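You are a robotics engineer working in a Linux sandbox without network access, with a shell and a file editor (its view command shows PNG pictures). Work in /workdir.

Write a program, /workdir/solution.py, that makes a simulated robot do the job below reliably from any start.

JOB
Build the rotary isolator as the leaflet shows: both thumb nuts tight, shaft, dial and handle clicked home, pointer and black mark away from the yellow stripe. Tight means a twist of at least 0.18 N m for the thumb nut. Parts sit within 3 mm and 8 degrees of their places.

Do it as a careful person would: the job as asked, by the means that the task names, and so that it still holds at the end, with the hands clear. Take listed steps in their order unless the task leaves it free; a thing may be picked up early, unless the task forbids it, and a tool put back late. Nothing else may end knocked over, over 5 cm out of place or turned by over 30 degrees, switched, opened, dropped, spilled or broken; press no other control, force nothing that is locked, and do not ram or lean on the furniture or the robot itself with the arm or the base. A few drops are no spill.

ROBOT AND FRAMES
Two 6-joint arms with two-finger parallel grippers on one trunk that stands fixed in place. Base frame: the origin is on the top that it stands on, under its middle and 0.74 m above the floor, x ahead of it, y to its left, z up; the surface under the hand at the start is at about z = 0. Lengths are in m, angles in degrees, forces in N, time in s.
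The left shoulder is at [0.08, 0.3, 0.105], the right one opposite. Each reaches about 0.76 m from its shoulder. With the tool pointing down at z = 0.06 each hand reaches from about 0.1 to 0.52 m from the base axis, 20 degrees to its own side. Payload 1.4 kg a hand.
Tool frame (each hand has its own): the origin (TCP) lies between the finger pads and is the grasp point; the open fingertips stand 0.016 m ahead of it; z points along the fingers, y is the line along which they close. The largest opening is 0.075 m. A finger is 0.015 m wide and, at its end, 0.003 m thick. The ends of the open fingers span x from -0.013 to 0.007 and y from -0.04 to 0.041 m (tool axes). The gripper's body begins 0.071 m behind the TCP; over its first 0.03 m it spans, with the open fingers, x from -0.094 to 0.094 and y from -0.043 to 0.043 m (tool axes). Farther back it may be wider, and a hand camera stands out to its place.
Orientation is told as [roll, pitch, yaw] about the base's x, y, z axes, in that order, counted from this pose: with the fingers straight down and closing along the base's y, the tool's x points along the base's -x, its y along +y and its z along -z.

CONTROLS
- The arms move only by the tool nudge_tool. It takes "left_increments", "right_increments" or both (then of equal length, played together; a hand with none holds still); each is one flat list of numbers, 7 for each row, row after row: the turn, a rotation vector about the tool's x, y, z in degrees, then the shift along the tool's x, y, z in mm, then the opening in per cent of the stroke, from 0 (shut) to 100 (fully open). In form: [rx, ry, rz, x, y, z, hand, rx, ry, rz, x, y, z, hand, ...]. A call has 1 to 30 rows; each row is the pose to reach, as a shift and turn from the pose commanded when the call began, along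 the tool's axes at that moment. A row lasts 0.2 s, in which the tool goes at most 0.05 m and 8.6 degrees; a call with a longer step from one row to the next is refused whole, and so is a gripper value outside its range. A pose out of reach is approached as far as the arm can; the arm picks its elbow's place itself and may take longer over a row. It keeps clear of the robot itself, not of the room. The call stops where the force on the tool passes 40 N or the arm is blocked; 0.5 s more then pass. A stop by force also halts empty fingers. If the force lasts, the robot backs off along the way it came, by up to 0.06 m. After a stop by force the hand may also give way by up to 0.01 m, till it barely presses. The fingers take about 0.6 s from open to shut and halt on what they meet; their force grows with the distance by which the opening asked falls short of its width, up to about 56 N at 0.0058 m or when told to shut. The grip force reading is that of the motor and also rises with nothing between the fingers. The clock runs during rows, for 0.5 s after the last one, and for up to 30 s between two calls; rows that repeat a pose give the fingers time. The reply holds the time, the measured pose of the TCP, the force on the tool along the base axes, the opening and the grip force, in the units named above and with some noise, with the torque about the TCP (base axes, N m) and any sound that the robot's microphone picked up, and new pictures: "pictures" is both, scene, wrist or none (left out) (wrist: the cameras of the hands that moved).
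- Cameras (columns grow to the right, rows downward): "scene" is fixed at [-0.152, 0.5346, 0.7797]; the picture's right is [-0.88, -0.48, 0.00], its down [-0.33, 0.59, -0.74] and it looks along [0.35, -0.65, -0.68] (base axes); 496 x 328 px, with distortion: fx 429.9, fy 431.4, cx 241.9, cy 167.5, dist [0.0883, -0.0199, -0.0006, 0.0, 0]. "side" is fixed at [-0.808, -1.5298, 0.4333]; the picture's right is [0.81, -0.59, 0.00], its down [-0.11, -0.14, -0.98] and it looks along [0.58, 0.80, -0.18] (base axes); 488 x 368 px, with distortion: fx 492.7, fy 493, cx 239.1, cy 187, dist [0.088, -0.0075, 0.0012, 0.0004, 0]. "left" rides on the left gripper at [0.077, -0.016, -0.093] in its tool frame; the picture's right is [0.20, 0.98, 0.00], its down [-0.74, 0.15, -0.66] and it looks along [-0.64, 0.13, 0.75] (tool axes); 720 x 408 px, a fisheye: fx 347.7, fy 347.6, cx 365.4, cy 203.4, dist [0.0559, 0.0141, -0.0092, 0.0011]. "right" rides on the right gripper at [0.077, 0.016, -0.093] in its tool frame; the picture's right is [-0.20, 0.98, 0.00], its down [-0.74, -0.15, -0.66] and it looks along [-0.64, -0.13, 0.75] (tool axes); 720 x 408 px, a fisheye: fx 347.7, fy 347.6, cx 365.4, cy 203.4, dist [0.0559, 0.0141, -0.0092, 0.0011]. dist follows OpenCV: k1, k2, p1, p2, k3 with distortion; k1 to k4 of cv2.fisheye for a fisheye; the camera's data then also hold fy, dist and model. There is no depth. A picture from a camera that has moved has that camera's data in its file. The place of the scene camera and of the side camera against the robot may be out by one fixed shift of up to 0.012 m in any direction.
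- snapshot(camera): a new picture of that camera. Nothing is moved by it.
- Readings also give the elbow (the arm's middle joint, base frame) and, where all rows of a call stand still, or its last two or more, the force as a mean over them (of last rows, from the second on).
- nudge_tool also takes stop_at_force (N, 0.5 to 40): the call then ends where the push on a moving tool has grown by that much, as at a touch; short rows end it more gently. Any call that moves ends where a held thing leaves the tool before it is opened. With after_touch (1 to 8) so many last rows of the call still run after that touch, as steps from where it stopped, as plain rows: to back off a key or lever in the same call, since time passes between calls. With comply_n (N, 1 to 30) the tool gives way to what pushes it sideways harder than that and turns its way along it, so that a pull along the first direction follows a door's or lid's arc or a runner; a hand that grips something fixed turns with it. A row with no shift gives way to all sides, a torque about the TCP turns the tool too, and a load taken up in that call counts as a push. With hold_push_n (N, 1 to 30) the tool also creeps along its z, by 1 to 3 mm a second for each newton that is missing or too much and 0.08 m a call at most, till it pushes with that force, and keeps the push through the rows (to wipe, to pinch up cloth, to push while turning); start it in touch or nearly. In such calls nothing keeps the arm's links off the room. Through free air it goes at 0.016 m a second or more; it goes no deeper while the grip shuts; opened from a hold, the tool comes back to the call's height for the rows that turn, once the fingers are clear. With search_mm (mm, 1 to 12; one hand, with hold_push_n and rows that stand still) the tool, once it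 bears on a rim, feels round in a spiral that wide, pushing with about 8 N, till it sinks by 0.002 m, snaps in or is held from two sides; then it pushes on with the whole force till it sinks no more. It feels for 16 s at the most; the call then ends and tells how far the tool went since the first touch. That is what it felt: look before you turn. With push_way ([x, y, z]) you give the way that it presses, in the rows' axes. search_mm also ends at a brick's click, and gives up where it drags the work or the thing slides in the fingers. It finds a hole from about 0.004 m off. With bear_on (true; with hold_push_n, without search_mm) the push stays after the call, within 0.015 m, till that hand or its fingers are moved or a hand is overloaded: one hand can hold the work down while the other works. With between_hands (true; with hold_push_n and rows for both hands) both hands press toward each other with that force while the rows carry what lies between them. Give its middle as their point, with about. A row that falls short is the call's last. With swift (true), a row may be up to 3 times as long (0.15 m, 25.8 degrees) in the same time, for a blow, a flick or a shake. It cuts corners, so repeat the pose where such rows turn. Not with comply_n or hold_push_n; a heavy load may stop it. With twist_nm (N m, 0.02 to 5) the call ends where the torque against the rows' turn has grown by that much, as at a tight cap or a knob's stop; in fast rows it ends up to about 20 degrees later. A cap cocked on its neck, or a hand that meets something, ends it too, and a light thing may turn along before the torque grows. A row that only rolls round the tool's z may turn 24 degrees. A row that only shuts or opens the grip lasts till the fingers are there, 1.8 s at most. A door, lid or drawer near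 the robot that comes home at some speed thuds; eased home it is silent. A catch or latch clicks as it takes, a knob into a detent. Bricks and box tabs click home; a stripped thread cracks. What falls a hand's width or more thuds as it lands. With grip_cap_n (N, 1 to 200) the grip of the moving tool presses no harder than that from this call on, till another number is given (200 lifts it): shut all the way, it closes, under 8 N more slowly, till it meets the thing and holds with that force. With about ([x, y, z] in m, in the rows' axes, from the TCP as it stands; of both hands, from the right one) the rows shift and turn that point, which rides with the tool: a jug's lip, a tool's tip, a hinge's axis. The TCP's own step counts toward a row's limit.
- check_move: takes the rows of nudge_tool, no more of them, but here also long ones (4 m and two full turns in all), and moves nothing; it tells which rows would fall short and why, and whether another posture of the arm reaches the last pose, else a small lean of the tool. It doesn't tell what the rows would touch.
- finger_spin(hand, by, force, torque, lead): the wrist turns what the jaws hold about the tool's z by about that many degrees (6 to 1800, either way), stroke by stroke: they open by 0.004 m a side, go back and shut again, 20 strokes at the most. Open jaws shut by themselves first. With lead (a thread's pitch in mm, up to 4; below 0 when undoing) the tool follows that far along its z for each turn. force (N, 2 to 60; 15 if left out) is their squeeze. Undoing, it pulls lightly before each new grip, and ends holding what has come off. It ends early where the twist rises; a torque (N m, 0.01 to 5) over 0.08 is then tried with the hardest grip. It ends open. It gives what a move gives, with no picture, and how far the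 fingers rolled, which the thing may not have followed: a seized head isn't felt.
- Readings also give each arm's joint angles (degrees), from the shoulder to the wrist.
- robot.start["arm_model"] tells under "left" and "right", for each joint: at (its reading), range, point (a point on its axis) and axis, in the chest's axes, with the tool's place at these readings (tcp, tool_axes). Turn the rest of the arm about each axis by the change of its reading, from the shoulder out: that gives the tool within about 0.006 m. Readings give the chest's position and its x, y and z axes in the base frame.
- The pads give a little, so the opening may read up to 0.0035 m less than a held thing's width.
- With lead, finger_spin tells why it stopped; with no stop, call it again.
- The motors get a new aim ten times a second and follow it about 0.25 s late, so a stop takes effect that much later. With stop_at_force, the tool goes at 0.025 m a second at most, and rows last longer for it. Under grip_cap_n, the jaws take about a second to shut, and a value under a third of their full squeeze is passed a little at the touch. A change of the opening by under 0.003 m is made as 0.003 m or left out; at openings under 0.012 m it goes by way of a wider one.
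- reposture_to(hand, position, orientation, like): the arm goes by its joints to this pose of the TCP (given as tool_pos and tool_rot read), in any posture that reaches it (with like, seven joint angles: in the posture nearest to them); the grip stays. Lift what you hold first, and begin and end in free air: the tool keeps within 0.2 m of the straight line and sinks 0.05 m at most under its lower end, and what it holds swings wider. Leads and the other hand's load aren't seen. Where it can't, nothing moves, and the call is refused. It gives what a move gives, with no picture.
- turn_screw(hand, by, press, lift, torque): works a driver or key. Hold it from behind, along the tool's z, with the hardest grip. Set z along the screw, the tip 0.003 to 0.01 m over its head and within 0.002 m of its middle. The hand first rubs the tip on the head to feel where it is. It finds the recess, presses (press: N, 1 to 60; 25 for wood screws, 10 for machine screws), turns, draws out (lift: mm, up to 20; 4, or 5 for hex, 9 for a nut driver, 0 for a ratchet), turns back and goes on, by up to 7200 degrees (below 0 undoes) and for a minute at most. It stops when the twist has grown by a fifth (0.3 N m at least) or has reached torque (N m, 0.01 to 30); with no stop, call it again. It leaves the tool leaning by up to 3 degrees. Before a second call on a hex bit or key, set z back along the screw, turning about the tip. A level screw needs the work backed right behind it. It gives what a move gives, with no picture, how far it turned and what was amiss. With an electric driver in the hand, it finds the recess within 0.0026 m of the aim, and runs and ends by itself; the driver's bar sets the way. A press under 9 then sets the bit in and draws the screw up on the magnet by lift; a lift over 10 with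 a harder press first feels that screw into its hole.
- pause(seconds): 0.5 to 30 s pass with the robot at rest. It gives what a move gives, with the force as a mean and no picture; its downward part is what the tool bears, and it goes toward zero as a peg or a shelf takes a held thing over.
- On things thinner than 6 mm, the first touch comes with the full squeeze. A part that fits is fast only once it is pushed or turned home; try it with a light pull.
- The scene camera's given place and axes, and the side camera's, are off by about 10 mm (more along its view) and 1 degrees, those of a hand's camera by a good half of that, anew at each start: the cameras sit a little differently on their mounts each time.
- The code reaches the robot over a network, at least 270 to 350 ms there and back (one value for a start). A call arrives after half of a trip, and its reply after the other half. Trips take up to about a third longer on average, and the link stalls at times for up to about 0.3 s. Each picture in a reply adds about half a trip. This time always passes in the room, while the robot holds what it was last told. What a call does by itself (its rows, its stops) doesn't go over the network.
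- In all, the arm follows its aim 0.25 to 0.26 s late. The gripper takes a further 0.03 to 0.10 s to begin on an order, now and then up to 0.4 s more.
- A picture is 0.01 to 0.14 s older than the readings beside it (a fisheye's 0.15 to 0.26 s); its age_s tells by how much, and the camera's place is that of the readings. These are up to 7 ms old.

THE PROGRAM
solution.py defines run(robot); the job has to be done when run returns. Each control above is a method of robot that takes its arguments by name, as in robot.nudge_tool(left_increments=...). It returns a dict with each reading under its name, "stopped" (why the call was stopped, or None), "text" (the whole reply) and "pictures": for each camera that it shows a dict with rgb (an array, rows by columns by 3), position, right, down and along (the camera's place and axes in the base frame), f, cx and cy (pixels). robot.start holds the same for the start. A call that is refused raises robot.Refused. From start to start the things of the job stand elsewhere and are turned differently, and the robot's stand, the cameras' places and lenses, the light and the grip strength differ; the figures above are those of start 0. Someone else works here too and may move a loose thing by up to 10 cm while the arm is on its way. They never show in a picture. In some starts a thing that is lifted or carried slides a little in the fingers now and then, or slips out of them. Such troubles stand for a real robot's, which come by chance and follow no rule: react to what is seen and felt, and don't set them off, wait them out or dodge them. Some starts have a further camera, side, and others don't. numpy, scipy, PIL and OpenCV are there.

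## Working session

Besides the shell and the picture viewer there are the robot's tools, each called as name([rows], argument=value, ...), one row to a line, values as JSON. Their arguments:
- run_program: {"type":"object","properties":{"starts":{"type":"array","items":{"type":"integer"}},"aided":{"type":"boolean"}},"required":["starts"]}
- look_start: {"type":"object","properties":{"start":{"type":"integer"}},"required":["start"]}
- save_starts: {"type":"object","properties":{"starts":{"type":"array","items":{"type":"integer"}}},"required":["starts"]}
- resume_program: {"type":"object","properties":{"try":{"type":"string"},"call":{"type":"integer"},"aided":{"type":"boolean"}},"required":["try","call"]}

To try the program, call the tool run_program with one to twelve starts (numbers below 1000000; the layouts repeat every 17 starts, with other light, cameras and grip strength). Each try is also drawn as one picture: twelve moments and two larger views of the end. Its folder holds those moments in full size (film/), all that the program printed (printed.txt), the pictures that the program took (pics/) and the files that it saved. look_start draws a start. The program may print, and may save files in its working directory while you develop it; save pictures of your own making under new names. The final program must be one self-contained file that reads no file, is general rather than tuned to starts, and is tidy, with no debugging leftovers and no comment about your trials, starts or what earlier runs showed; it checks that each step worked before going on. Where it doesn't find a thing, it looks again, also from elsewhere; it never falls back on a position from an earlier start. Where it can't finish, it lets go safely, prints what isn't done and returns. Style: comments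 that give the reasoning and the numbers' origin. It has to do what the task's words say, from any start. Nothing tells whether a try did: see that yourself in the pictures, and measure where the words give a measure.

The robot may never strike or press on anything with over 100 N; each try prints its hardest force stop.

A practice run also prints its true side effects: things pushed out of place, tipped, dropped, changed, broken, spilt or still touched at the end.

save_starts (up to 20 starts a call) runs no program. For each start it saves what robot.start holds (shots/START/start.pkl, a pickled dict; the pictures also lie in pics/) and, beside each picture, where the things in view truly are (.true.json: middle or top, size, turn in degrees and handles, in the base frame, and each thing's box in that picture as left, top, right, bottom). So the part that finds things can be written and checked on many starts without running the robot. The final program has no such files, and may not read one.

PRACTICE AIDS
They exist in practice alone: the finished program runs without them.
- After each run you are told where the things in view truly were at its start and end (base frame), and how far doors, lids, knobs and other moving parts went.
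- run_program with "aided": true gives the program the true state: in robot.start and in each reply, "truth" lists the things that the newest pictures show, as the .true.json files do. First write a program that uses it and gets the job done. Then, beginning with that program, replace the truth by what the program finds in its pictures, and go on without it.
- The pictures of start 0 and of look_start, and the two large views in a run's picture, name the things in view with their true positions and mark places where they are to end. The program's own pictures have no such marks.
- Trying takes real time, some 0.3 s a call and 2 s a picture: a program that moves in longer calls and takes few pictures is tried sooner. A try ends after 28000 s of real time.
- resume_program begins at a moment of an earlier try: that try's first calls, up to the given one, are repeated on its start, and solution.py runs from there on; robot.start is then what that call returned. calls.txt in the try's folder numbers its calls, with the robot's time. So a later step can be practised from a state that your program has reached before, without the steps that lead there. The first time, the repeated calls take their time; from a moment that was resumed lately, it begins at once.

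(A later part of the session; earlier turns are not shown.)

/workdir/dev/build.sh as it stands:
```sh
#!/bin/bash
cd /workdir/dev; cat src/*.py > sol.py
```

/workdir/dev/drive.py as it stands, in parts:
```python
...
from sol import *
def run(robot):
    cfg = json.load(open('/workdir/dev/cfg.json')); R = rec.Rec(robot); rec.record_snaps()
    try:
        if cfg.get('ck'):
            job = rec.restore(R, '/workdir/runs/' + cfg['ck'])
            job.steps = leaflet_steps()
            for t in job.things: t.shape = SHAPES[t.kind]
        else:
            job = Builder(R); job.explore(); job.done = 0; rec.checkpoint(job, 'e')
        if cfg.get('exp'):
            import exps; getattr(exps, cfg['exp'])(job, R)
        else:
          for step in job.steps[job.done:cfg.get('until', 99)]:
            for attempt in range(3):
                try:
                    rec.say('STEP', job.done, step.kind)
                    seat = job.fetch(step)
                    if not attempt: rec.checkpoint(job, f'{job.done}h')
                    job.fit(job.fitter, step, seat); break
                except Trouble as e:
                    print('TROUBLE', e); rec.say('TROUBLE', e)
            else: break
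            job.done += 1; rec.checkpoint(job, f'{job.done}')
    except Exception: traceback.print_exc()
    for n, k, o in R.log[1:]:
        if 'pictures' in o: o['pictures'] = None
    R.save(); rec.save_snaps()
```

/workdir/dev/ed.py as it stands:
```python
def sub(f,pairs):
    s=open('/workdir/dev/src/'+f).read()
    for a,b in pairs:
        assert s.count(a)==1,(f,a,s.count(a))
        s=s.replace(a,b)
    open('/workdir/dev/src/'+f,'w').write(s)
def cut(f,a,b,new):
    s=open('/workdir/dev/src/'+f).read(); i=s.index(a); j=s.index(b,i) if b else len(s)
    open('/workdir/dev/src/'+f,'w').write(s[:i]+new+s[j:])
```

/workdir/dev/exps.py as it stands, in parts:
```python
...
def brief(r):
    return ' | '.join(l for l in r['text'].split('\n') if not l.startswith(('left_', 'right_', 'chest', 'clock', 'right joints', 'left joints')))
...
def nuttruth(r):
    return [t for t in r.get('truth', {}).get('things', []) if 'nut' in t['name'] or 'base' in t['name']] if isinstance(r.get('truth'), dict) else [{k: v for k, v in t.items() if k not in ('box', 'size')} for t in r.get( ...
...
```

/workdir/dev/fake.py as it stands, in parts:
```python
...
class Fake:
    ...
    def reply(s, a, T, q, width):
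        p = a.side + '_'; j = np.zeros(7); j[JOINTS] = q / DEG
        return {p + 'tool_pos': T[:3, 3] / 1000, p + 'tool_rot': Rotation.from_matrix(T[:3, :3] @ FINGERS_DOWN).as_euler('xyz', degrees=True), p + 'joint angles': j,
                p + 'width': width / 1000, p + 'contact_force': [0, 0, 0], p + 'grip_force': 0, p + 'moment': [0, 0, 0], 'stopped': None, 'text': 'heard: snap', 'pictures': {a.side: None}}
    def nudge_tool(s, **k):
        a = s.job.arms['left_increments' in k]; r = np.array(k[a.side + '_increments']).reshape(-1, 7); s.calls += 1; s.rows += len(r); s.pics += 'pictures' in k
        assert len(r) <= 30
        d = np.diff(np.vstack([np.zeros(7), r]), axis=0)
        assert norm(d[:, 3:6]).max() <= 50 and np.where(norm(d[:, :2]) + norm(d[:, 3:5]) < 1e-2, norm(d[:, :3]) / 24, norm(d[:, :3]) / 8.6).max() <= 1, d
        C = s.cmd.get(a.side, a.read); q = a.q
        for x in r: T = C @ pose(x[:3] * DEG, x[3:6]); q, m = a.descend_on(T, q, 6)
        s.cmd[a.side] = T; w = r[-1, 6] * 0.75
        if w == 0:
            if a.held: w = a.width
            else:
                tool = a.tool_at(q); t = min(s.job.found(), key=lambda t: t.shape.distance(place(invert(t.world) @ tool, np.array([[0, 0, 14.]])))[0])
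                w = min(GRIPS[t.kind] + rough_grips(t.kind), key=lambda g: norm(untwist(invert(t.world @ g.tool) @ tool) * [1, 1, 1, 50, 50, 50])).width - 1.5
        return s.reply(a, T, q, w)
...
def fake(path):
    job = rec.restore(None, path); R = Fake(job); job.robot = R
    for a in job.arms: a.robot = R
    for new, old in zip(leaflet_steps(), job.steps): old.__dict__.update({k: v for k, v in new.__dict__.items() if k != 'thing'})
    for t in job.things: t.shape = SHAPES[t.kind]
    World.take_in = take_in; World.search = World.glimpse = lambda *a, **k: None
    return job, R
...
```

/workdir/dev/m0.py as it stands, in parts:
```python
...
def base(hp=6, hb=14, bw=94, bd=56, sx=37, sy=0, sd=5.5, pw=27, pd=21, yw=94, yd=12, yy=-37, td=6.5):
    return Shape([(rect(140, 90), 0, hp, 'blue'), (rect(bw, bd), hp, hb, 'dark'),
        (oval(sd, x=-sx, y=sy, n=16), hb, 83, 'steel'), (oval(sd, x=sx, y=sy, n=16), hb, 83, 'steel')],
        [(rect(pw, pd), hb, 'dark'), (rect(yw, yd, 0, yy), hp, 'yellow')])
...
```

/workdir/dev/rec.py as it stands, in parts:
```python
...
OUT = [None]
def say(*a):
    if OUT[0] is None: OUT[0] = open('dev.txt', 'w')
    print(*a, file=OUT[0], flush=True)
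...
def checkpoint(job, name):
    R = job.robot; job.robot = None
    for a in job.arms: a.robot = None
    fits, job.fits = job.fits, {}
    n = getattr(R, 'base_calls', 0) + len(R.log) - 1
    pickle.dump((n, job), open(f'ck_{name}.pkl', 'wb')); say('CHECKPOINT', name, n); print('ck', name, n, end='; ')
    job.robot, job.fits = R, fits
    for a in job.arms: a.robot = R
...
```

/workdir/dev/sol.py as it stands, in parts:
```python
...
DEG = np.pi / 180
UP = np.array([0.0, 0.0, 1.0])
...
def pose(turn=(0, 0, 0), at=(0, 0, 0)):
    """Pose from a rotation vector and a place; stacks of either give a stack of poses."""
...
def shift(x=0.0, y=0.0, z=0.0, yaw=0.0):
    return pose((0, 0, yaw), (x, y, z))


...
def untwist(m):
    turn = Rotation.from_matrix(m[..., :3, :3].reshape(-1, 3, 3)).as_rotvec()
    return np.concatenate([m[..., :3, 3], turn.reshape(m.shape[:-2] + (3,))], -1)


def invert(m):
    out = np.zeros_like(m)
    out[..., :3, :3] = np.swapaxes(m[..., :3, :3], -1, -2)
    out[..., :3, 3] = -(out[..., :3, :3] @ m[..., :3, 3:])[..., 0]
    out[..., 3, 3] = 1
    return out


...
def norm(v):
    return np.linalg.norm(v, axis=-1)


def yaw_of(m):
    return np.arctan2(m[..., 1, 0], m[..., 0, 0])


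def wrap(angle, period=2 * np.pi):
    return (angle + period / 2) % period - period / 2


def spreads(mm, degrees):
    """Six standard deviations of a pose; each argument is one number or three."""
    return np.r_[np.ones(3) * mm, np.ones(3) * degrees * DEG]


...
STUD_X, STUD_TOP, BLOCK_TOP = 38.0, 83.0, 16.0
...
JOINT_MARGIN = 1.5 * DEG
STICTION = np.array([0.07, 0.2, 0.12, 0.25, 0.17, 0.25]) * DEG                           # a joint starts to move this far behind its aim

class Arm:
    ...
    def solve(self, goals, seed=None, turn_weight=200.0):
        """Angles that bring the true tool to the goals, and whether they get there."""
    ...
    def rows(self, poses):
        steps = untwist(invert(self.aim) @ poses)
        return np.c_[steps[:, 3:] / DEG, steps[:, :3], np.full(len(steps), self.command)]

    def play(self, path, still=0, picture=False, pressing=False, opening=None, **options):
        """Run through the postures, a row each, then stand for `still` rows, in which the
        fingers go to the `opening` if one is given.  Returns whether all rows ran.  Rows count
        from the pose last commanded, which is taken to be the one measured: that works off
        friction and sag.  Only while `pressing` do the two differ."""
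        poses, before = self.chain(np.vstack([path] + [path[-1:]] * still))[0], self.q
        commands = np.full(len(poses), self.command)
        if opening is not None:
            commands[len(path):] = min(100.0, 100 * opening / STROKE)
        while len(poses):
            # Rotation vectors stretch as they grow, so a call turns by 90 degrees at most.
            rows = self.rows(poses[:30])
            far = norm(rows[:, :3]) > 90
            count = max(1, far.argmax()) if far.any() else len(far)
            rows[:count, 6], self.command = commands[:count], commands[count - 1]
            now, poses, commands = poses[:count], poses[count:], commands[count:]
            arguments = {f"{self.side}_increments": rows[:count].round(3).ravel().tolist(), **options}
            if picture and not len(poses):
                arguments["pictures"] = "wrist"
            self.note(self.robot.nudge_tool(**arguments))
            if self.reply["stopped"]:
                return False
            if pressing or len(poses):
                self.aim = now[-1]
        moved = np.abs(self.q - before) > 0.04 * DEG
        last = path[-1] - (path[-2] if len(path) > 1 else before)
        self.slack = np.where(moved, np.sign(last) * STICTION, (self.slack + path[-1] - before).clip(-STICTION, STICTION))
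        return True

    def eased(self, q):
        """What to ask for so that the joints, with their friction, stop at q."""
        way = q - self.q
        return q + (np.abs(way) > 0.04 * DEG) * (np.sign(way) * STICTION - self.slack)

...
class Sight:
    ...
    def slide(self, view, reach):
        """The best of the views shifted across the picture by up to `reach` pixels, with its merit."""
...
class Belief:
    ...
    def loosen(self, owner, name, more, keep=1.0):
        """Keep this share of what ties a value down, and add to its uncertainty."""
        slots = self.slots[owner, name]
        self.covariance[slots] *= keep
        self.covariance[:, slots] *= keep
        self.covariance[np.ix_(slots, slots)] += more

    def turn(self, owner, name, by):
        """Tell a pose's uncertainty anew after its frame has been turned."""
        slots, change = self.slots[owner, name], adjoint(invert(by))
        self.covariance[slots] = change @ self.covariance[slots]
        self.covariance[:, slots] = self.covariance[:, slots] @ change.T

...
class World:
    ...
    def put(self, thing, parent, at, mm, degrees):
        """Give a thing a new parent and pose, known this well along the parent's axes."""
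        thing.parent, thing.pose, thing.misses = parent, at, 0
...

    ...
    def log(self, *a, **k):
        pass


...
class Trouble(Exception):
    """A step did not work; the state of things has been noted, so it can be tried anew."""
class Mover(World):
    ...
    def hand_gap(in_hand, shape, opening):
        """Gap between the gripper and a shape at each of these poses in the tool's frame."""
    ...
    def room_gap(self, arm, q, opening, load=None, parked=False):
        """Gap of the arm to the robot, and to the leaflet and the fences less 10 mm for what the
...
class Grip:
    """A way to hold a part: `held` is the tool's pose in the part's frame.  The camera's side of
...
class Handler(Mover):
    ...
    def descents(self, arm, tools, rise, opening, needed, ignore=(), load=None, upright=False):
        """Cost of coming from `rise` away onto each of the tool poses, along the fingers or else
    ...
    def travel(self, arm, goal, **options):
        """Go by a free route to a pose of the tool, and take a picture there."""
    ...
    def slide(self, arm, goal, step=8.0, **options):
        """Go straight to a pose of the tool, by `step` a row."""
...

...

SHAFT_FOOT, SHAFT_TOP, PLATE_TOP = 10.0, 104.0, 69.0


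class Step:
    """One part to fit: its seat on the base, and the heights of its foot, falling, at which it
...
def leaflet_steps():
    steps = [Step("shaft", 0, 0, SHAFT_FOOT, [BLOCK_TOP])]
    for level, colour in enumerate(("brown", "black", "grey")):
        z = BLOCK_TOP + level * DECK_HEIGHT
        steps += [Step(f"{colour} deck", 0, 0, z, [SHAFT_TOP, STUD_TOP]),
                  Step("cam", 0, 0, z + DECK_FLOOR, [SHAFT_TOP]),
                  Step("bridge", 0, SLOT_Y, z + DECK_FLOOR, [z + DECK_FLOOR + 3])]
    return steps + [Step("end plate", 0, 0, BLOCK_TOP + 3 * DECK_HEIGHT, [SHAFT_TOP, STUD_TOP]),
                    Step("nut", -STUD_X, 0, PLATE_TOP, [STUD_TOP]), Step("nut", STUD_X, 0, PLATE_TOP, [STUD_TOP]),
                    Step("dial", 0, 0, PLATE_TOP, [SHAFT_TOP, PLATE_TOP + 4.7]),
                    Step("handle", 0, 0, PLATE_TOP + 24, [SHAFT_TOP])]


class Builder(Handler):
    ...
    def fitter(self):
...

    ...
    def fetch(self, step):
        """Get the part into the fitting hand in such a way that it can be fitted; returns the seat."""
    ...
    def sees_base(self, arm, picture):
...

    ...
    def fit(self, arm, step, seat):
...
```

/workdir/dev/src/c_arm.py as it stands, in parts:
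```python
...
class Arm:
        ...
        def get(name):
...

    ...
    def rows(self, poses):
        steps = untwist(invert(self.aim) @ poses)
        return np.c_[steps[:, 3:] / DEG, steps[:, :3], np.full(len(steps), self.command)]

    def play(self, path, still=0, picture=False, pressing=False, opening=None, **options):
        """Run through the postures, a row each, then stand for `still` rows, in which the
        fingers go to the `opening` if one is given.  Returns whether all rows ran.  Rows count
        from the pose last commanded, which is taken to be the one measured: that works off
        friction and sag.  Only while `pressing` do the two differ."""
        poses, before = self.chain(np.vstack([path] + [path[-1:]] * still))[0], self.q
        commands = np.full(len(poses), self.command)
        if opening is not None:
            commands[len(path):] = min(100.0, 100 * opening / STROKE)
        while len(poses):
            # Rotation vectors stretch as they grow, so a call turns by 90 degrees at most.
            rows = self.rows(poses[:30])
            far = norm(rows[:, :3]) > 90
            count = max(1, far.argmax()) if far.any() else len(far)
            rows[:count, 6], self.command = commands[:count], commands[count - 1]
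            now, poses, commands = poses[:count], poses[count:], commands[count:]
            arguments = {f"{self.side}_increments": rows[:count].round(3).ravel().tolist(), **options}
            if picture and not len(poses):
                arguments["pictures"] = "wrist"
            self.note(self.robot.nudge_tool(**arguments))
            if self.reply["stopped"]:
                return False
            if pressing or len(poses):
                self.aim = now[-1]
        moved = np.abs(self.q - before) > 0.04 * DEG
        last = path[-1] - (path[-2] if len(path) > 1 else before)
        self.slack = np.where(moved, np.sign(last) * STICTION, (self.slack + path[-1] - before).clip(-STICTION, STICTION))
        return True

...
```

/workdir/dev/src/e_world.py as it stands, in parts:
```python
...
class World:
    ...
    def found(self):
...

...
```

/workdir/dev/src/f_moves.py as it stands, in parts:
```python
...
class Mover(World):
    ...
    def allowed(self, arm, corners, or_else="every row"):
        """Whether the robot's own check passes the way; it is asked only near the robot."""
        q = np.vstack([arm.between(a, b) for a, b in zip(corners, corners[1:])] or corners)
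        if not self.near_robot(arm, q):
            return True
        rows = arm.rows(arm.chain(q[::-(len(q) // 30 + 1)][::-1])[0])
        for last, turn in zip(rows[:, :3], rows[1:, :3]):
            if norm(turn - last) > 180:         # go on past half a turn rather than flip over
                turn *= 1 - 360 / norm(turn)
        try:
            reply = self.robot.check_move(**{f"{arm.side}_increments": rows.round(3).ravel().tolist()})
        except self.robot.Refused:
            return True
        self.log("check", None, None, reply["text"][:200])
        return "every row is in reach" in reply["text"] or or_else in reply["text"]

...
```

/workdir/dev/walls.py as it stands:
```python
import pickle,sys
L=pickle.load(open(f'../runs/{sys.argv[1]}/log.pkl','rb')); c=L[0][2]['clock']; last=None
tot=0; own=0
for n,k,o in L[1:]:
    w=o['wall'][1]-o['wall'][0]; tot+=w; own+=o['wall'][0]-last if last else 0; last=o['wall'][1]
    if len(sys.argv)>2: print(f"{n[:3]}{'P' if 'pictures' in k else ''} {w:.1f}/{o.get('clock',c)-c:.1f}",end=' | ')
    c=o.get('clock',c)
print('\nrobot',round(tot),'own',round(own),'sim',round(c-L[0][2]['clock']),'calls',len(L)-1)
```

```bash
cd /workdir/dev; python3 - <<'E'
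from ed import *
sub('c_arm.py',[('STICTION = np.array([0.07, 0.2, 0.12, 0.25, 0.17, 0.25]) * DEG                           # a joint starts to move this far behind its aim',
 'STICTION = np.array([0.02, 0.18, 0.09, 0.25, 0.17, 0.28]) * DEG     # how far behind its aim a joint stays'),
('''    def play(self, path, still=0, picture=False, pressing=False, opening=None, **options):
        """Run through the postures, a row each, then stand for `still` rows, in which the
        fingers go to the `opening` if one is given.  Returns whether all rows ran.  Rows count
''','''    def play(self, path, still=0, picture=False, pressing=False, opening=None, at_row=None, **options):
        """Run through the postures, a row each, then stand for `still` rows.  The fingers go to
        the `opening`, if any, `at_row` or else at the end.  Returns whether all rows ran.  Rows count
'''),
('commands[len(path):] = min','commands[len(path) if at_row is None else at_row:] = min')])
E
cat > src/i_nuts.py <<'E'


# --------------------------------------------------------------------------- thumb nuts

PITCH, THREAD_START = 1.0, 7.0                  # an M6 nut slides on till it is 7 mm over the plate
SPIN_GRIP = Grip(0, 0, 0, 25.2, 5.5, 13, 0)
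SPIN_OPENING = 35.0


class Tightener(Builder):
    """Runs the thumb nuts down.  The robot's own finger_spin goes by the readings, and as the
    last joint's axis lies 43 mm beside the fingers, these then truly stray by some 4 mm in a
    quarter turn.  So the strokes are made here, with the arm's errors taken out."""

    def spin_poses(self, nut, yaws, lower=0.0):
        at = pose(np.outer(yaws, UP), nut.pose[:3, 3] - np.outer(lower + 0 * yaws, UP))
        return self.base.world @ at @ SPIN_GRIP.held

    def free_stroke(self, arm, nut):
        """First and last turn of the longest clockwise stroke in which the fingers' wedges pass
        the shaft, even with the nut right down."""
        yaws = -np.arange(0, 720, 5) * DEG
        tools = self.spin_poses(nut, yaws, nut.pose[2, 3] - PLATE_TOP + 1)
        free = np.isfinite(self.descents(arm, tools, 36, SPIN_OPENING, 1.5, [nut], upright=True))
        free[1:] &= norm(np.diff(arm.solve(tools)[0], axis=0)) < 20 * DEG
        runs = [list(run) for ok, run in itertools.groupby(range(len(yaws)), free.__getitem__) if ok]
        run = max(runs, key=len, default=[])
        if len(run) < 10:
            raise Trouble("the hand has no room to turn the nut")
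        spare = max(len(run) - 41, 2) // 2
        return yaws[run[spare]], yaws[run[-1 - spare]]

    def tool_yaw(self, arm):
        return yaw_of(invert(self.base.world) @ arm.tool @ invert(SPIN_GRIP.held))

    def stroke(self, arm, nut, first, last, step, press, **options):
        """Grip the nut and turn it, bearing down by `press` millimetres so that the thread takes
        and the base keeps still.  Returns whether the stroke ran to its end."""
        yaws = np.linspace(first, last, int(abs(first - last) / step) + 2)
        start = arm.eased(arm.solve(self.spin_poses(nut, yaws[:1]), arm.q)[0][0])
        turns = self.spin_poses(nut, yaws, press + (first - yaws) * PITCH / (2 * np.pi))
        path = np.vstack([start, start, start, arm.solve(turns)[0]])
        ran = arm.play(path, still=1, pressing=True, opening=0.0, at_row=2, **options)
        turned = wrap(first - self.tool_yaw(arm) - np.pi / 2) + np.pi / 2
        self.log("stroke", None, None, turned / DEG, arm.opening, arm.force, np.array(arm.reply["right_moment"]), arm.reply["text"][-150:])
        height = max(nut.pose[2, 3] - turned * PITCH / (2 * np.pi), PLATE_TOP)
        self.put(nut, self.base, shift(*nut.pose[:2, 3], height, yaw_of(nut.pose) - turned), (0.1, 0.1, 0.2), (0.3, 0.3, 5))
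        return ran

    def swing_back(self, arm, nut, first):
        """Open, go back to a stroke's first turn, and see where the base has been pushed to."""
        now = first - wrap(first - self.tool_yaw(arm) - np.pi / 2) - np.pi / 2
        yaws = np.linspace(now, first, int(abs(first - now) / (19 * DEG)) + 2)[1:]
        self.belief.loosen(self.base, "pose", np.diag(spreads((1.5, 1.5, 0), (0, 0, 1.5)) ** 2))
        path = np.vstack([arm.q, arm.q, arm.solve(self.spin_poses(nut, yaws))[0]])
        picture = self.step(arm, path, look=True, opening=SPIN_OPENING, at_row=1, swift=True)
        self.log("back", None, None, nut in self.fits, nut.pose[:3, 3], untwist(invert(self.spin_poses(nut, yaws)[-1]) @ arm.tool)[:3],
                 self.base.pose[:2, 3], yaw_of(self.base.pose) / DEG)
        if not self.sees_base(arm, picture):
            raise Trouble("the base can't be made out")

    def run_down(self, arm, nut):
        first, last = self.free_stroke(arm, nut)
        self.log("free", None, None, (first - last) / DEG)
        above = self.spin_poses(nut, np.array([first]), -30)[0]
        self.sees_base(arm, self.travel(arm, above, opening=SPIN_OPENING))
        self.slide(arm, self.spin_poses(nut, np.array([first]))[0], step=6.0, look=True)
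        for _ in range(int(11 * 2 * np.pi / (first - last))):
            ran = self.stroke(arm, nut, first, last, 14 * DEG, 2.5, swift=True, twist_nm=0.1, grip_cap_n=25)
            self.swing_back(arm, nut, first)
            if not ran and nut.pose[2, 3] < PLATE_TOP + 1.5:
                return first
        raise Trouble("the nut does not run down")
E
python3 - <<'E'
import sys; sys.path.insert(0,'/workdir/dev')
from ed import *
sub('h_job.py',[('Step("nut", -STUD_X, 0, PLATE_TOP, [STUD_TOP]), Step("nut", STUD_X, 0, PLATE_TOP, [STUD_TOP]),','*[Step("nut", x, 0, PLATE_TOP + THREAD_START, [STUD_TOP]) for x in (-STUD_X, STUD_X)],'),
('SHAFT_FOOT, SHAFT_TOP, PLATE_TOP = 10.0, 104.0, 69.0\n','SHAFT_FOOT, SHAFT_TOP, PLATE_TOP = 10.0, 104.0, 69.0\nPITCH, THREAD_START = 1.0, 7.0                  # an M6 nut slides on till it is 7 mm over the plate\n')])
sub('i_nuts.py',[('PITCH, THREAD_START = 1.0, 7.0                  # an M6 nut slides on till it is 7 mm over the plate\n','')])
E
bash build.sh; sed -i 's/job.steps = leaflet_steps()/job.steps = leaflet_steps(); job.__class__ = TOP/; s/job = Builder(R)/job = TOP(R)/; s/^def run(robot):/TOP = Tightener\ndef run(robot):/' drive.py
cat >> exps.py <<'E'
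def short(r): return [(t['centre'], t['yaw']) for t in nuttruth(r) if t['centre'][2] > 0.03]
def nut3(job, R):
    arm, step, seat, thing, foot, goal, offset = tools(job)
    job.fit(arm, step, seat); rec.say('truth', short(arm.reply))
    back = job.swing_back
    def f(*a): back(*a); rec.say('truth', short(arm.reply))
    job.swing_back = f
    first = job.run_down(arm, thing); del job.swing_back
    rec.checkpoint(job, 'z')
    job.stroke(arm, thing, first, first - 5 * DEG, 5 * DEG, 5, grip_cap_n=200)
    for a in range(10, 150, 10):
        path = arm.solve(job.spin_poses(thing, np.array([first - (a - 5) * DEG, first - a * DEG]), 5))[0]
        arm.play(path, still=2, pressing=True, picture=True)
        rec.say('tight', a, round((first - job.tool_yaw(arm)) / DEG % 360, 1), arm.force, arm.reply['right_moment'], brief(arm.reply), short(arm.reply))
        if 'crack' in arm.reply['text']: break
E
echo '{"ck":"021_start2/ck_11.pkl","exp":"nut3"}' > cfg.json
cat > t21.py <<'E'
import fake,rec
from sol import *
job,R=fake.fake('/workdir/runs/021_start2/ck_11.pkl'); job.__class__=Tightener; rec.OUT[0]=open('/tmp/fake.txt','w')
for step in job.steps[11:13]:
    seat=job.fetch(step); nut=job.fitter.held; job.fit(job.fitter,step,seat)
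    print(np.array(job.free_stroke(job.fitter,nut))/DEG)
    try: job.run_down(job.fitter,nut)
    except Trouble as e: print(e)
E
sed -i 's/assert norm(d\[:, 3:6\]).max() <= 50 and/assert k.get("swift") and norm(d[:, :3]).max() < 25 or norm(d[:, 3:6]).max() <= 50 and/' fake.py; python3 t21.py; grep -E "stroke|back" /tmp/fake.txt | head -5
```

```text
[-300. -475.]
stroke  175.0 23.7 [0. 0. 0.] [0 0 0] heard: snap
back  True [-38.     0.    75.51] [ 0.    0.01 -0.  ] [ 285.99 -124.4 ] -86.44
Traceback (most recent call last):
  File "/workdir/dev/t21.py", line 7, in <module>
    try: job.run_down(job.fitter,nut)
         ~~~~~~~~~~~~^^^^^^^^^^^^^^^^
  File "/workdir/dev/sol.py", line 1962, in run_down
    ran = self.stroke(arm, nut, first, last, 14 * DEG, 2.5, swift=True, twist_nm=0.1, grip_cap_n=25)
  File "/workdir/dev/sol.py", line 1936, in stroke
    ran = arm.play(path, still=1, pressing=True, opening=0.0, at_row=2, **options)
  File "/workdir/dev/sol.py", line 472, in play
    self.note(self.robot.nudge_tool(**arguments))
              ~~~~~~~~~~~~~~~~~~~~~^^^^^^^^^^^^^
  File "/workdir/dev/fake.py", line 24, in nudge_tool
    w = min(GRIPS[t.kind] + rough_grips(t.kind), key=lambda g: norm(untwist(invert(t.world @ g.tool) @ tool) * [1, 1, 1, 50, 50, 50])).width - 1.5
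            ~~~~~^^^^^^^^
KeyError: 'base'
```

```bash
cd /workdir/dev; python3 - <<'E'
from ed import *
sub('c_arm.py',[('''        steps = untwist(invert(self.aim) @ poses)
        return''','''        steps = untwist(invert(self.aim) @ poses)
        for last, turn in zip(steps[:, 3:], steps[1:, 3:]):
            if norm(turn - last) > np.pi:       # go on past half a turn rather than flip over
                turn *= 1 - 2 * np.pi / norm(turn)
        return'''),
('''            # Rotation vectors stretch as they grow, so a call turns by 90 degrees at most.
            rows = self.rows(poses[:30])
            far = norm(rows[:, :3]) > 90
''','''            # Rotation vectors stretch as they grow; a new call begins before a step gets too long.
            rows = self.rows(poses[:30])
            far = norm(np.diff(rows[:, :3], axis=0, prepend=0)) > (25 if options.get("swift") else 8.5)
''')])
sub('f_moves.py',[('''        for last, turn in zip(rows[:, :3], rows[1:, :3]):
            if norm(turn - last) > 180:         # go on past half a turn rather than flip over
                turn *= 1 - 360 / norm(turn)
''','')])
E
bash build.sh; sed -i "s/t = min(s.job.found(), key/t = min(s.job.found()[1:], key/" fake.py;  python3 t21.py; grep -E "stroke|back" /tmp/fake.txt | head -5
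```

```text
[-300. -475.]
the nut does not run down
[-125. -185.]
the nut does not run down
stroke  175.0 23.7 [0. 0. 0.] [0 0 0] heard: snap
back  True [-38.     0.    75.51] [-0.    0.01 -0.  ] [ 285.99 -124.4 ] -86.44
stroke  175.0 23.7 [0. 0. 0.] [0 0 0] heard: snap
back  True [-38.     0.    75.03] [-0.    0.01 -0.  ] [ 285.99 -124.4 ] -86.44
stroke  175.0 23.7 [0. 0. 0.] [0 0 0] heard: snap
```

```bash
cd /workdir/dev; cat >> t21.py <<'E'
arm=job.fitter; yaws=-np.arange(0,360,10)*DEG; tools=job.spin_poses(nut,yaws,nut.pose[2,3]-PLATE_TOP+1); q,ok=arm.solve(tools)
for y,T,a,o in zip(yaws,tools,q,ok):
    g={t.kind:job.hand_gap(invert(T[None])@t.world,t.shape,35)[0] for t in job.found() if t is not nut}; k=min(g,key=g.get)
    print(round(y/DEG),o,(a/DEG).round(),k,round(g[k],1),job.room_gap(arm,a[None],35,parked=True).round())
E
python3 t21.py
```

```text
[-300. -475.]
the nut does not run down
[-125. -185.]
the nut does not run down
0 True [ 34.   6. 106.  71.  93. -59.] end plate 4.5 [141.]
-10 True [ 33.   7. 105.  71.  93. -50.] end plate 5.0 [141.]
-20 True [ 32.   8. 104.  71.  93. -41.] shaft 2.1 [127.]
-30 True [ 31.   9. 103.  71.  94. -32.] shaft -2.0 [115.]
-40 True [ 30.  10. 102.  71.  94. -24.] shaft -2.3 [106.]
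-50 True [ 29.  10. 101.  71.  94. -15.] shaft -2.0 [101.]
-60 True [ 27.  11. 101.  71.  94.  -6.] end plate 1.0 [100.]
-70 True [ 26.  11. 101.  71.  94.   2.] end plate 0.7 [103.]
-80 True [ 25.  10. 101.  71.  94.  11.] end plate 0.9 [110.]
-90 True [ 23.  10. 102.  71.  94.  20.] end plate 1.8 [120.]
-100 True [ 22.   9. 103.  71.  94.  28.] end plate 1.1 [133.]
-110 True [ 21.   8. 104.  71.  94.  37.] end plate 1.0 [145.]
-120 True [ 20.   7. 105.  71.  94.  46.] end plate 1.6 [145.]
-130 True [ 19.   6. 106.  71.  94.  55.] end plate 2.9 [149.]
-140 True [ 18.   5. 108.  70.  94.  65.] end plate 3.9 [154.]
-150 True [ 18.   3. 110.  70.  94.  74.] end plate 5.0 [150.]
-160 True [ 18.   1. 111.  70.  94.  84.] end plate 5.0 [148.]
-170 True [ 18.  -0. 113.  70.  94.  94.] end plate 5.0 [144.]
-180 True [ 18.  -2. 114.  70.  94. 104.] end plate 5.0 [138.]
-190 True [ 19.  -3. 116.  71.  94. 115.] end plate 5.0 [130.]
-200 False [ 15.  -4. 117.  70.  91. 116.] end plate 5.0 [123.]
-210 False [ 10.  -5. 118.  70.  88. 116.] end plate 5.1 [115.]
-220 False [  5.  -6. 120.  70.  85. 116.] end plate 4.7 [105.]
-230 False [ -1.  -7. 122.  71.  82. 116.] end plate 2.5 [92.]
-240 False [ -6.  -9. 125.  71.  79. 116.] end plate 1.6 [79.]
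-250 False [  62.  -11.  126.   70.  110. -116.] end plate 1.0 [89.]
-260 False [  56.   -9.  123.   69.  107. -116.] end plate 1.1 [97.]
-270 False [  51.   -7.  121.   69.  104. -116.] end plate 1.7 [105.]
-280 False [  46.   -6.  119.   70.  100. -116.] end plate 0.9 [112.]
-290 False [  41.   -4.  117.   70.   97. -116.] end plate 0.7 [119.]
-300 False [  36.   -4.  116.   70.   94. -116.] end plate 1.1 [129.]
-310 True [  35.   -2.  114.   70.   93. -108.] shaft -2.0 [129.]
-320 True [ 36.  -1. 113.  70.  93. -98.] shaft -2.3 [129.]
-330 True [ 36.   1. 111.  70.  93. -88.] shaft -1.8 [129.]
-340 True [ 35.   3. 110.  70.  93. -78.] shaft 1.5 [129.]
-350 True [ 35.   4. 108.  71.  93. -69.] end plate 4.3 [134.]
```

```bash
cd /workdir/dev; sed -i 's/SPIN_GRIP = Grip(0, 0, 0, 25.2, 5.5, 13, 0)/SPIN_GRIP = Grip(0, 0, 0, 25.2, 7, 13, 0)/; s/SPIN_OPENING = 35.0/SPIN_OPENING = 33.0/; s/nut.pose\[2, 3\] - PLATE_TOP + 1)/nut.pose[2, 3] - PLATE_TOP)/' src/i_nuts.py; bash build.sh; python3 t21.py | head -4
```

```text
[-300. -480.]
the nut does not run down
[ -60. -185.]
the nut does not run down
```

resume_program(try="021_start2", call=471, aided=true)

```text
start 2: the program ran to its end; ended at 1074 s after 67 calls; force stops 0; side effects: is nut1 is still touched; picture: runs/024_start2/film.png
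truly, at the start (base frame, m): contact deck middle [0.221, 0.074, 0.008], turned 133.0 degrees; contact bridge middle [0.216, -0.414, 0.005], turned 161.0 degrees; switch cam middle [0.405, -0.19, 0.006], turned -103.0 degrees; contact deck middle [0.358, -0.005, 0.008], turned -144.0 degrees; contact bridge middle [0.296, -0.477, 0.005], turned -156.0 degrees; switch cam middle [0.106, -0.2, 0.006], turned -140.0 degrees; contact deck middle [0.185, 0.213, 0.008], turned 38.0 degrees; contact bridge middle [0.253, -0.573, 0.005], turned -95.0 degrees; switch cam middle [0.145, -0.35, 0.006], turned -179.0 degrees; end plate middle [0.148, -0.105, 0.007], turned -103.0 degrees; square shaft middle [0.222, -0.043, 0.047], turned -123.0 degrees; thumb nut middle [0.164, -0.564, 0.007], turned 39.0 degrees; thumb nut middle [0.412, -0.257, 0.007], turned 59.0 degrees; dial plate middle [0.291, -0.317, 0.012], turned -157.0 degrees; switch handle middle [0.405, -0.447, 0.015], turned 124.0 degrees; isolator base middle [0.295, -0.15, 0.042], turned -90.0 degrees
truly, at the end (base frame, m): contact deck middle [0.295, -0.148, 0.024], turned -91.0 degrees; contact bridge middle [0.274, -0.148, 0.025], turned -91.0 degrees; contact deck middle [0.295, -0.148, 0.04], turned -91.0 degrees; contact bridge middle [0.274, -0.147, 0.041], turned -91.0 degrees; contact deck middle [0.295, -0.149, 0.056], turned -90.0 degrees; contact bridge middle [0.275, -0.149, 0.057], turned -90.0 degrees; end plate middle [0.294, -0.149, 0.071], turned -90.0 degrees; square shaft middle [0.295, -0.148, 0.057], turned -91.0 degrees; thumb nut middle [0.295, -0.11, 0.078], turned 171.0 degrees; thumb nut middle [0.412, -0.257, 0.007], turned 59.0 degrees; dial plate middle [0.291, -0.317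, 0.012], turned -157.0 degrees; switch handle middle [0.405, -0.447, 0.015], turned 124.0 degrees; isolator base middle [0.295, -0.148, 0.042], turned -91.0 degrees; leaflet middle [0.567, -0.069, 0.133], turned -86.0 degrees
ck z 523;
```

```bash
cd /workdir; grep -vE "^  [a-z ]+ [rl] m=|^PIC|^check|^settle|^held" runs/024_start2/dev.txt | sed 's/right_[a-z_ ]*: [^|]*|//g' | cut -c1-220; cd dev; python3 walls.py 024_start2
```

```text
fetch  nut ((0.0, 180, 0, 0, 0), np.float64(1.2))
shut  23.8 49.6
at  [-0.05 -0.13 19.33  0.07  0.16 -0.22]
sink  [ 0.05 -1.1  -0.24] [1.4 0.8 0.7] None
at  [-1.11  0.05  3.26  0.11  0.01 -0.1 ]
at  [-1.11  0.05  3.26  0.11  0.01 -0.1 ]
at  [-1.11  0.05  3.26  0.11  0.01 -0.1 ]
sink  [-0.01 -0.7  -0.39] [-1.   1.3  2.2] None
at  [-0.64  0.06 -0.89  0.02 -0.19 -0.09]
fitted  True [-0.31  0.12 -0.72  0.14 -0.37 -2.89]
truth [([0.295, -0.112, 0.082], 115.0), ([0.295, -0.15, 0.042], -90.0)]
free  180.0
stroke  177.65 23.4 [ 1.9 -0.3  8.7] [ 0.15 -0.15  0.07] rn about the tool's z of: [60.0, -190.0]
back  True [-37.92   0.03  74.34] [ 2.92 -0.74  5.76] [ 285.65 -123.14] -85.66
truth [([0.295, -0.112, 0.082], -87.0), ([0.295, -0.15, 0.042], -90.0)]
stroke  177.72 24.2 [2.8 0.9 6.4] [ 0.09 -0.07  0.05] rn about the tool's z of: [60.0, -190.0]
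back  True [-37.91   0.03  73.78] [ 0.49  1.36 -0.05] [ 286.08 -122.69] -85.78
truth [([0.295, -0.111, 0.081], 113.0), ([0.295, -0.149, 0.042], -90.0)]
stroke  177.44 24.6 [ 3.3 -1.3  6.5] [ 0.13 -0.05  0.03] rn about the tool's z of: [60.0, -190.0]
back  True [-37.93   0.05  73.29] [-0.76 -0.51 -1.3 ] [ 285.74 -122.52] -85.72
truth [([0.295, -0.111, 0.081], -29.0), ([0.295, -0.149, 0.042], -91.0)]
stroke  177.49 25.0 [ 2.8 -1.   7.9] [ 0.12 -0.02  0.04] rn about the tool's z of: [60.0, -190.0]
back  True [-37.95   0.05  72.83] [ 0.17 -1.03  1.77] [ 285.76 -122.65] -85.93
truth [([0.295, -0.111, 0.081], 167.0), ([0.295, -0.149, 0.042], -91.0)]
stroke  178.04 23.4 [ 3.5 -0.4  6.7] [ 0.02 -0.05  0.08] rn about the tool's z of: [60.0, -190.0]
back  True [-37.96   0.07  72.31] [-0.12 -1.12 -0.22] [ 285.75 -122.79] -86.11
truth [([0.295, -0.111, 0.08], 14.0), ([0.295, -0.149, 0.042], -91.0)]
stroke  -0.2 25.0 [-0.5  0.6  0.3] [-0.01 -0.03  0.03] 0.0], [0.0, 1.0, 0.0], [0.0, 0.0, 1.0]] | stopped in row 3 (right hand): the torque grew by the amount asked; the commanded pose is now the measured one
back  True [-37.96   0.08  72.27] [-0.36 -1.15 -0.51] [ 285.   -123.22] -86.88
truth [([0.296, -0.111, 0.08], 14.0), ([0.295, -0.149, 0.042], -91.0)]
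stroke  179.2 25.0 [3.1 1.  5. ] [ 0.07 -0.08  0.06] rn about the tool's z of: [50.0, -190.0]
back  True [-37.95   0.05  71.81] [2.57 2.82 1.07] [ 285.24 -121.91] -85.9
truth [([0.296, -0.111, 0.08], -150.0), ([0.295, -0.149, 0.042], -91.0)]
stroke  177.58 23.4 [ 2.3 -0.2  4.2] [ 0.15 -0.13  0.04] ow a turn about the tool's z of: [60.0, -190.0]
back  True [-37.97   0.05  71.37] [ 0.18 -0.38 -0.01] [ 285.07 -121.97] -85.38
truth [([0.295, -0.111, 0.079], 60.0), ([0.295, -0.149, 0.042], -90.0)]
stroke  177.81 25.0 [ 3.6 -0.8  8.2] [ 0.14 -0.06  0.06] rn about the tool's z of: [60.0, -190.0]
back  True [-37.98   0.05  70.91] [-0.09 -0.1   0.27] [ 284.85 -122.36] -85.63
truth [([0.295, -0.111, 0.079], -88.0), ([0.295, -0.149, 0.042], -90.0)]
stroke  -0.32 24.2 [ 0.6 -0.3  0.6] [ 0.08 -0.1   0.02] 0.0], [0.0, 1.0, 0.0], [0.0, 0.0, 1.0]] | stopped in row 3 (right hand): the torque grew by the amount asked; the commanded pose is now the measured one
back  True [-37.98   0.05  70.87] [-1.24  0.1   0.21] [ 284.85 -123.2 ] -86.65
truth [([0.295, -0.11, 0.079], -88.0), ([0.295, -0.148, 0.042], -90.0)]
stroke  178.86 23.8 [2.7 0.8 4. ] [ 0.07 -0.1   0.06] ow a turn about the tool's z of: [50.0, -190.0]
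back  True [-37.98   0.05  70.39] [ 2.68  0.1  -0.21] [ 284.4  -121.83] -85.73
truth [([0.295, -0.11, 0.078], 101.0), ([0.295, -0.148, 0.042], -90.0)]
stroke  177.64 25.0 [ 5.1 -0.5  7.1] [ 0.1  -0.06  0.02] rn about the tool's z of: [60.0, -190.0]
back  True [-37.99   0.06  69.9 ] [-0.18 -0.21 -0.19] [ 285.18 -122.01] -85.56
truth [([0.295, -0.11, 0.078], -40.0), ([0.295, -0.148, 0.042], -90.0)]
stroke  -0.22 24.6 [-0.7  0.3 -0.1] [ 0.12 -0.08  0.03] 0.0], [0.0, 1.0, 0.0], [0.0, 0.0, 1.0]] | stopped in row 4 (right hand): the torque grew by the amount asked; the commanded pose is now the measured one
back  True [-38.     0.04  69.98] [-0.96  0.86  0.86] [ 285.29 -123.17] -86.58
truth [([0.295, -0.11, 0.078], -40.0), ([0.295, -0.148, 0.042], -90.0)]
CHECKPOINT z 523
stroke  4.14 24.2 [-2.  -0.8  7.7] [-0.07  0.19  0.08] rn about the tool's z of: [230.0, -10.0]
tight 10 9.1 [-3.2  0.1  7.4] [-0.09, 0.1, 0.05]  [([0.295, -0.11, 0.078], -51.0), ([0.295, -0.148, 0.042], -90.0)]
tight 20 19.2 [-2.5 -0.9  7.7] [0.02, 0.21, 0.05]  [([0.295, -0.11, 0.078], -61.0), ([0.295, -0.148, 0.042], -90.0)]
tight 30 28.9 [-2.5 -0.3  6.8] [-0.05, 0.08, 0.02]  [([0.295, -0.11, 0.078], -71.0), ([0.295, -0.148, 0.042], -90.0)]
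tight 40 39.4 [-3.8  0.1  6.7] [0.04, -0.08, 0.08]  [([0.295, -0.11, 0.078], -82.0), ([0.295, -0.148, 0.042], -91.0)]
tight 50 49.1 [-1.3 -0.5  7.2] [0.02, 0.21, 0.05]  [([0.295, -0.11, 0.078], -92.0), ([0.295, -0.148, 0.042], -91.0)]
tight 60 59.0 [-1.4 -0.4  6.6] [0.09, 0.19, 0.08]  [([0.295, -0.11, 0.078], -103.0), ([0.295, -0.148, 0.042], -91.0)]
tight 70 68.9 [-1.  -1.3  5.7] [0.09, 0.15, 0.05]  [([0.295, -0.11, 0.078], -113.0), ([0.295, -0.148, 0.042], -91.0)]
tight 80 79.2 [-0.4 -1.9  4. ] [0.11, 0.1, 0.03]  [([0.295, -0.11, 0.078], -124.0), ([0.295, -0.148, 0.042], -91.0)]
tight 90 89.0 [ 0.2 -0.8  3.9] [0.13, 0.16, 0.05]  [([0.295, -0.11, 0.078], -134.0), ([0.295, -0.148, 0.042], -91.0)]
tight 100 99.3 [-3.2 -1.8  2.6] [-0.04, -0.06, 0.08]  [([0.295, -0.11, 0.078], -145.0), ([0.295, -0.148, 0.042], -91.0)]
tight 110 109.4 [-2.3 -2.4  3.2] [-0.04, 0.0, 0.07]  [([0.295, -0.11, 0.078], -155.0), ([0.295, -0.148, 0.042], -91.0)]
tight 120 119.1 [2.7 1.7 6.8] [0.11, 0.01, 0.09]  [([0.295, -0.11, 0.078], -165.0), ([0.295, -0.148, 0.042], -91.0)]
tight 130 128.9 [1.3 0.3 5.2] [0.22, -0.04, 0.06]  [([0.295, -0.11, 0.078], -176.0), ([0.295, -0.148, 0.042], -91.0)]
tight 140 139.1 [3.9 1.6 7.6] [0.16, 0.03, 0.06]  [([0.295, -0.11, 0.078], 174.0), ([0.295, -0.148, 0.042], -91.0)]

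robot 568 own 7 sim 192 calls 67
```

```bash
cd /workdir; echo '{"until":0}' > dev/cfg.json; (for i in $(seq 1 40); do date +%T; ps -eo pid,pcpu,rss,args --sort=-pcpu | head -4 | cut -c1-110; sleep 20; done > /tmp/mon.txt 2>&1 &)
```

```text
(no output)
```

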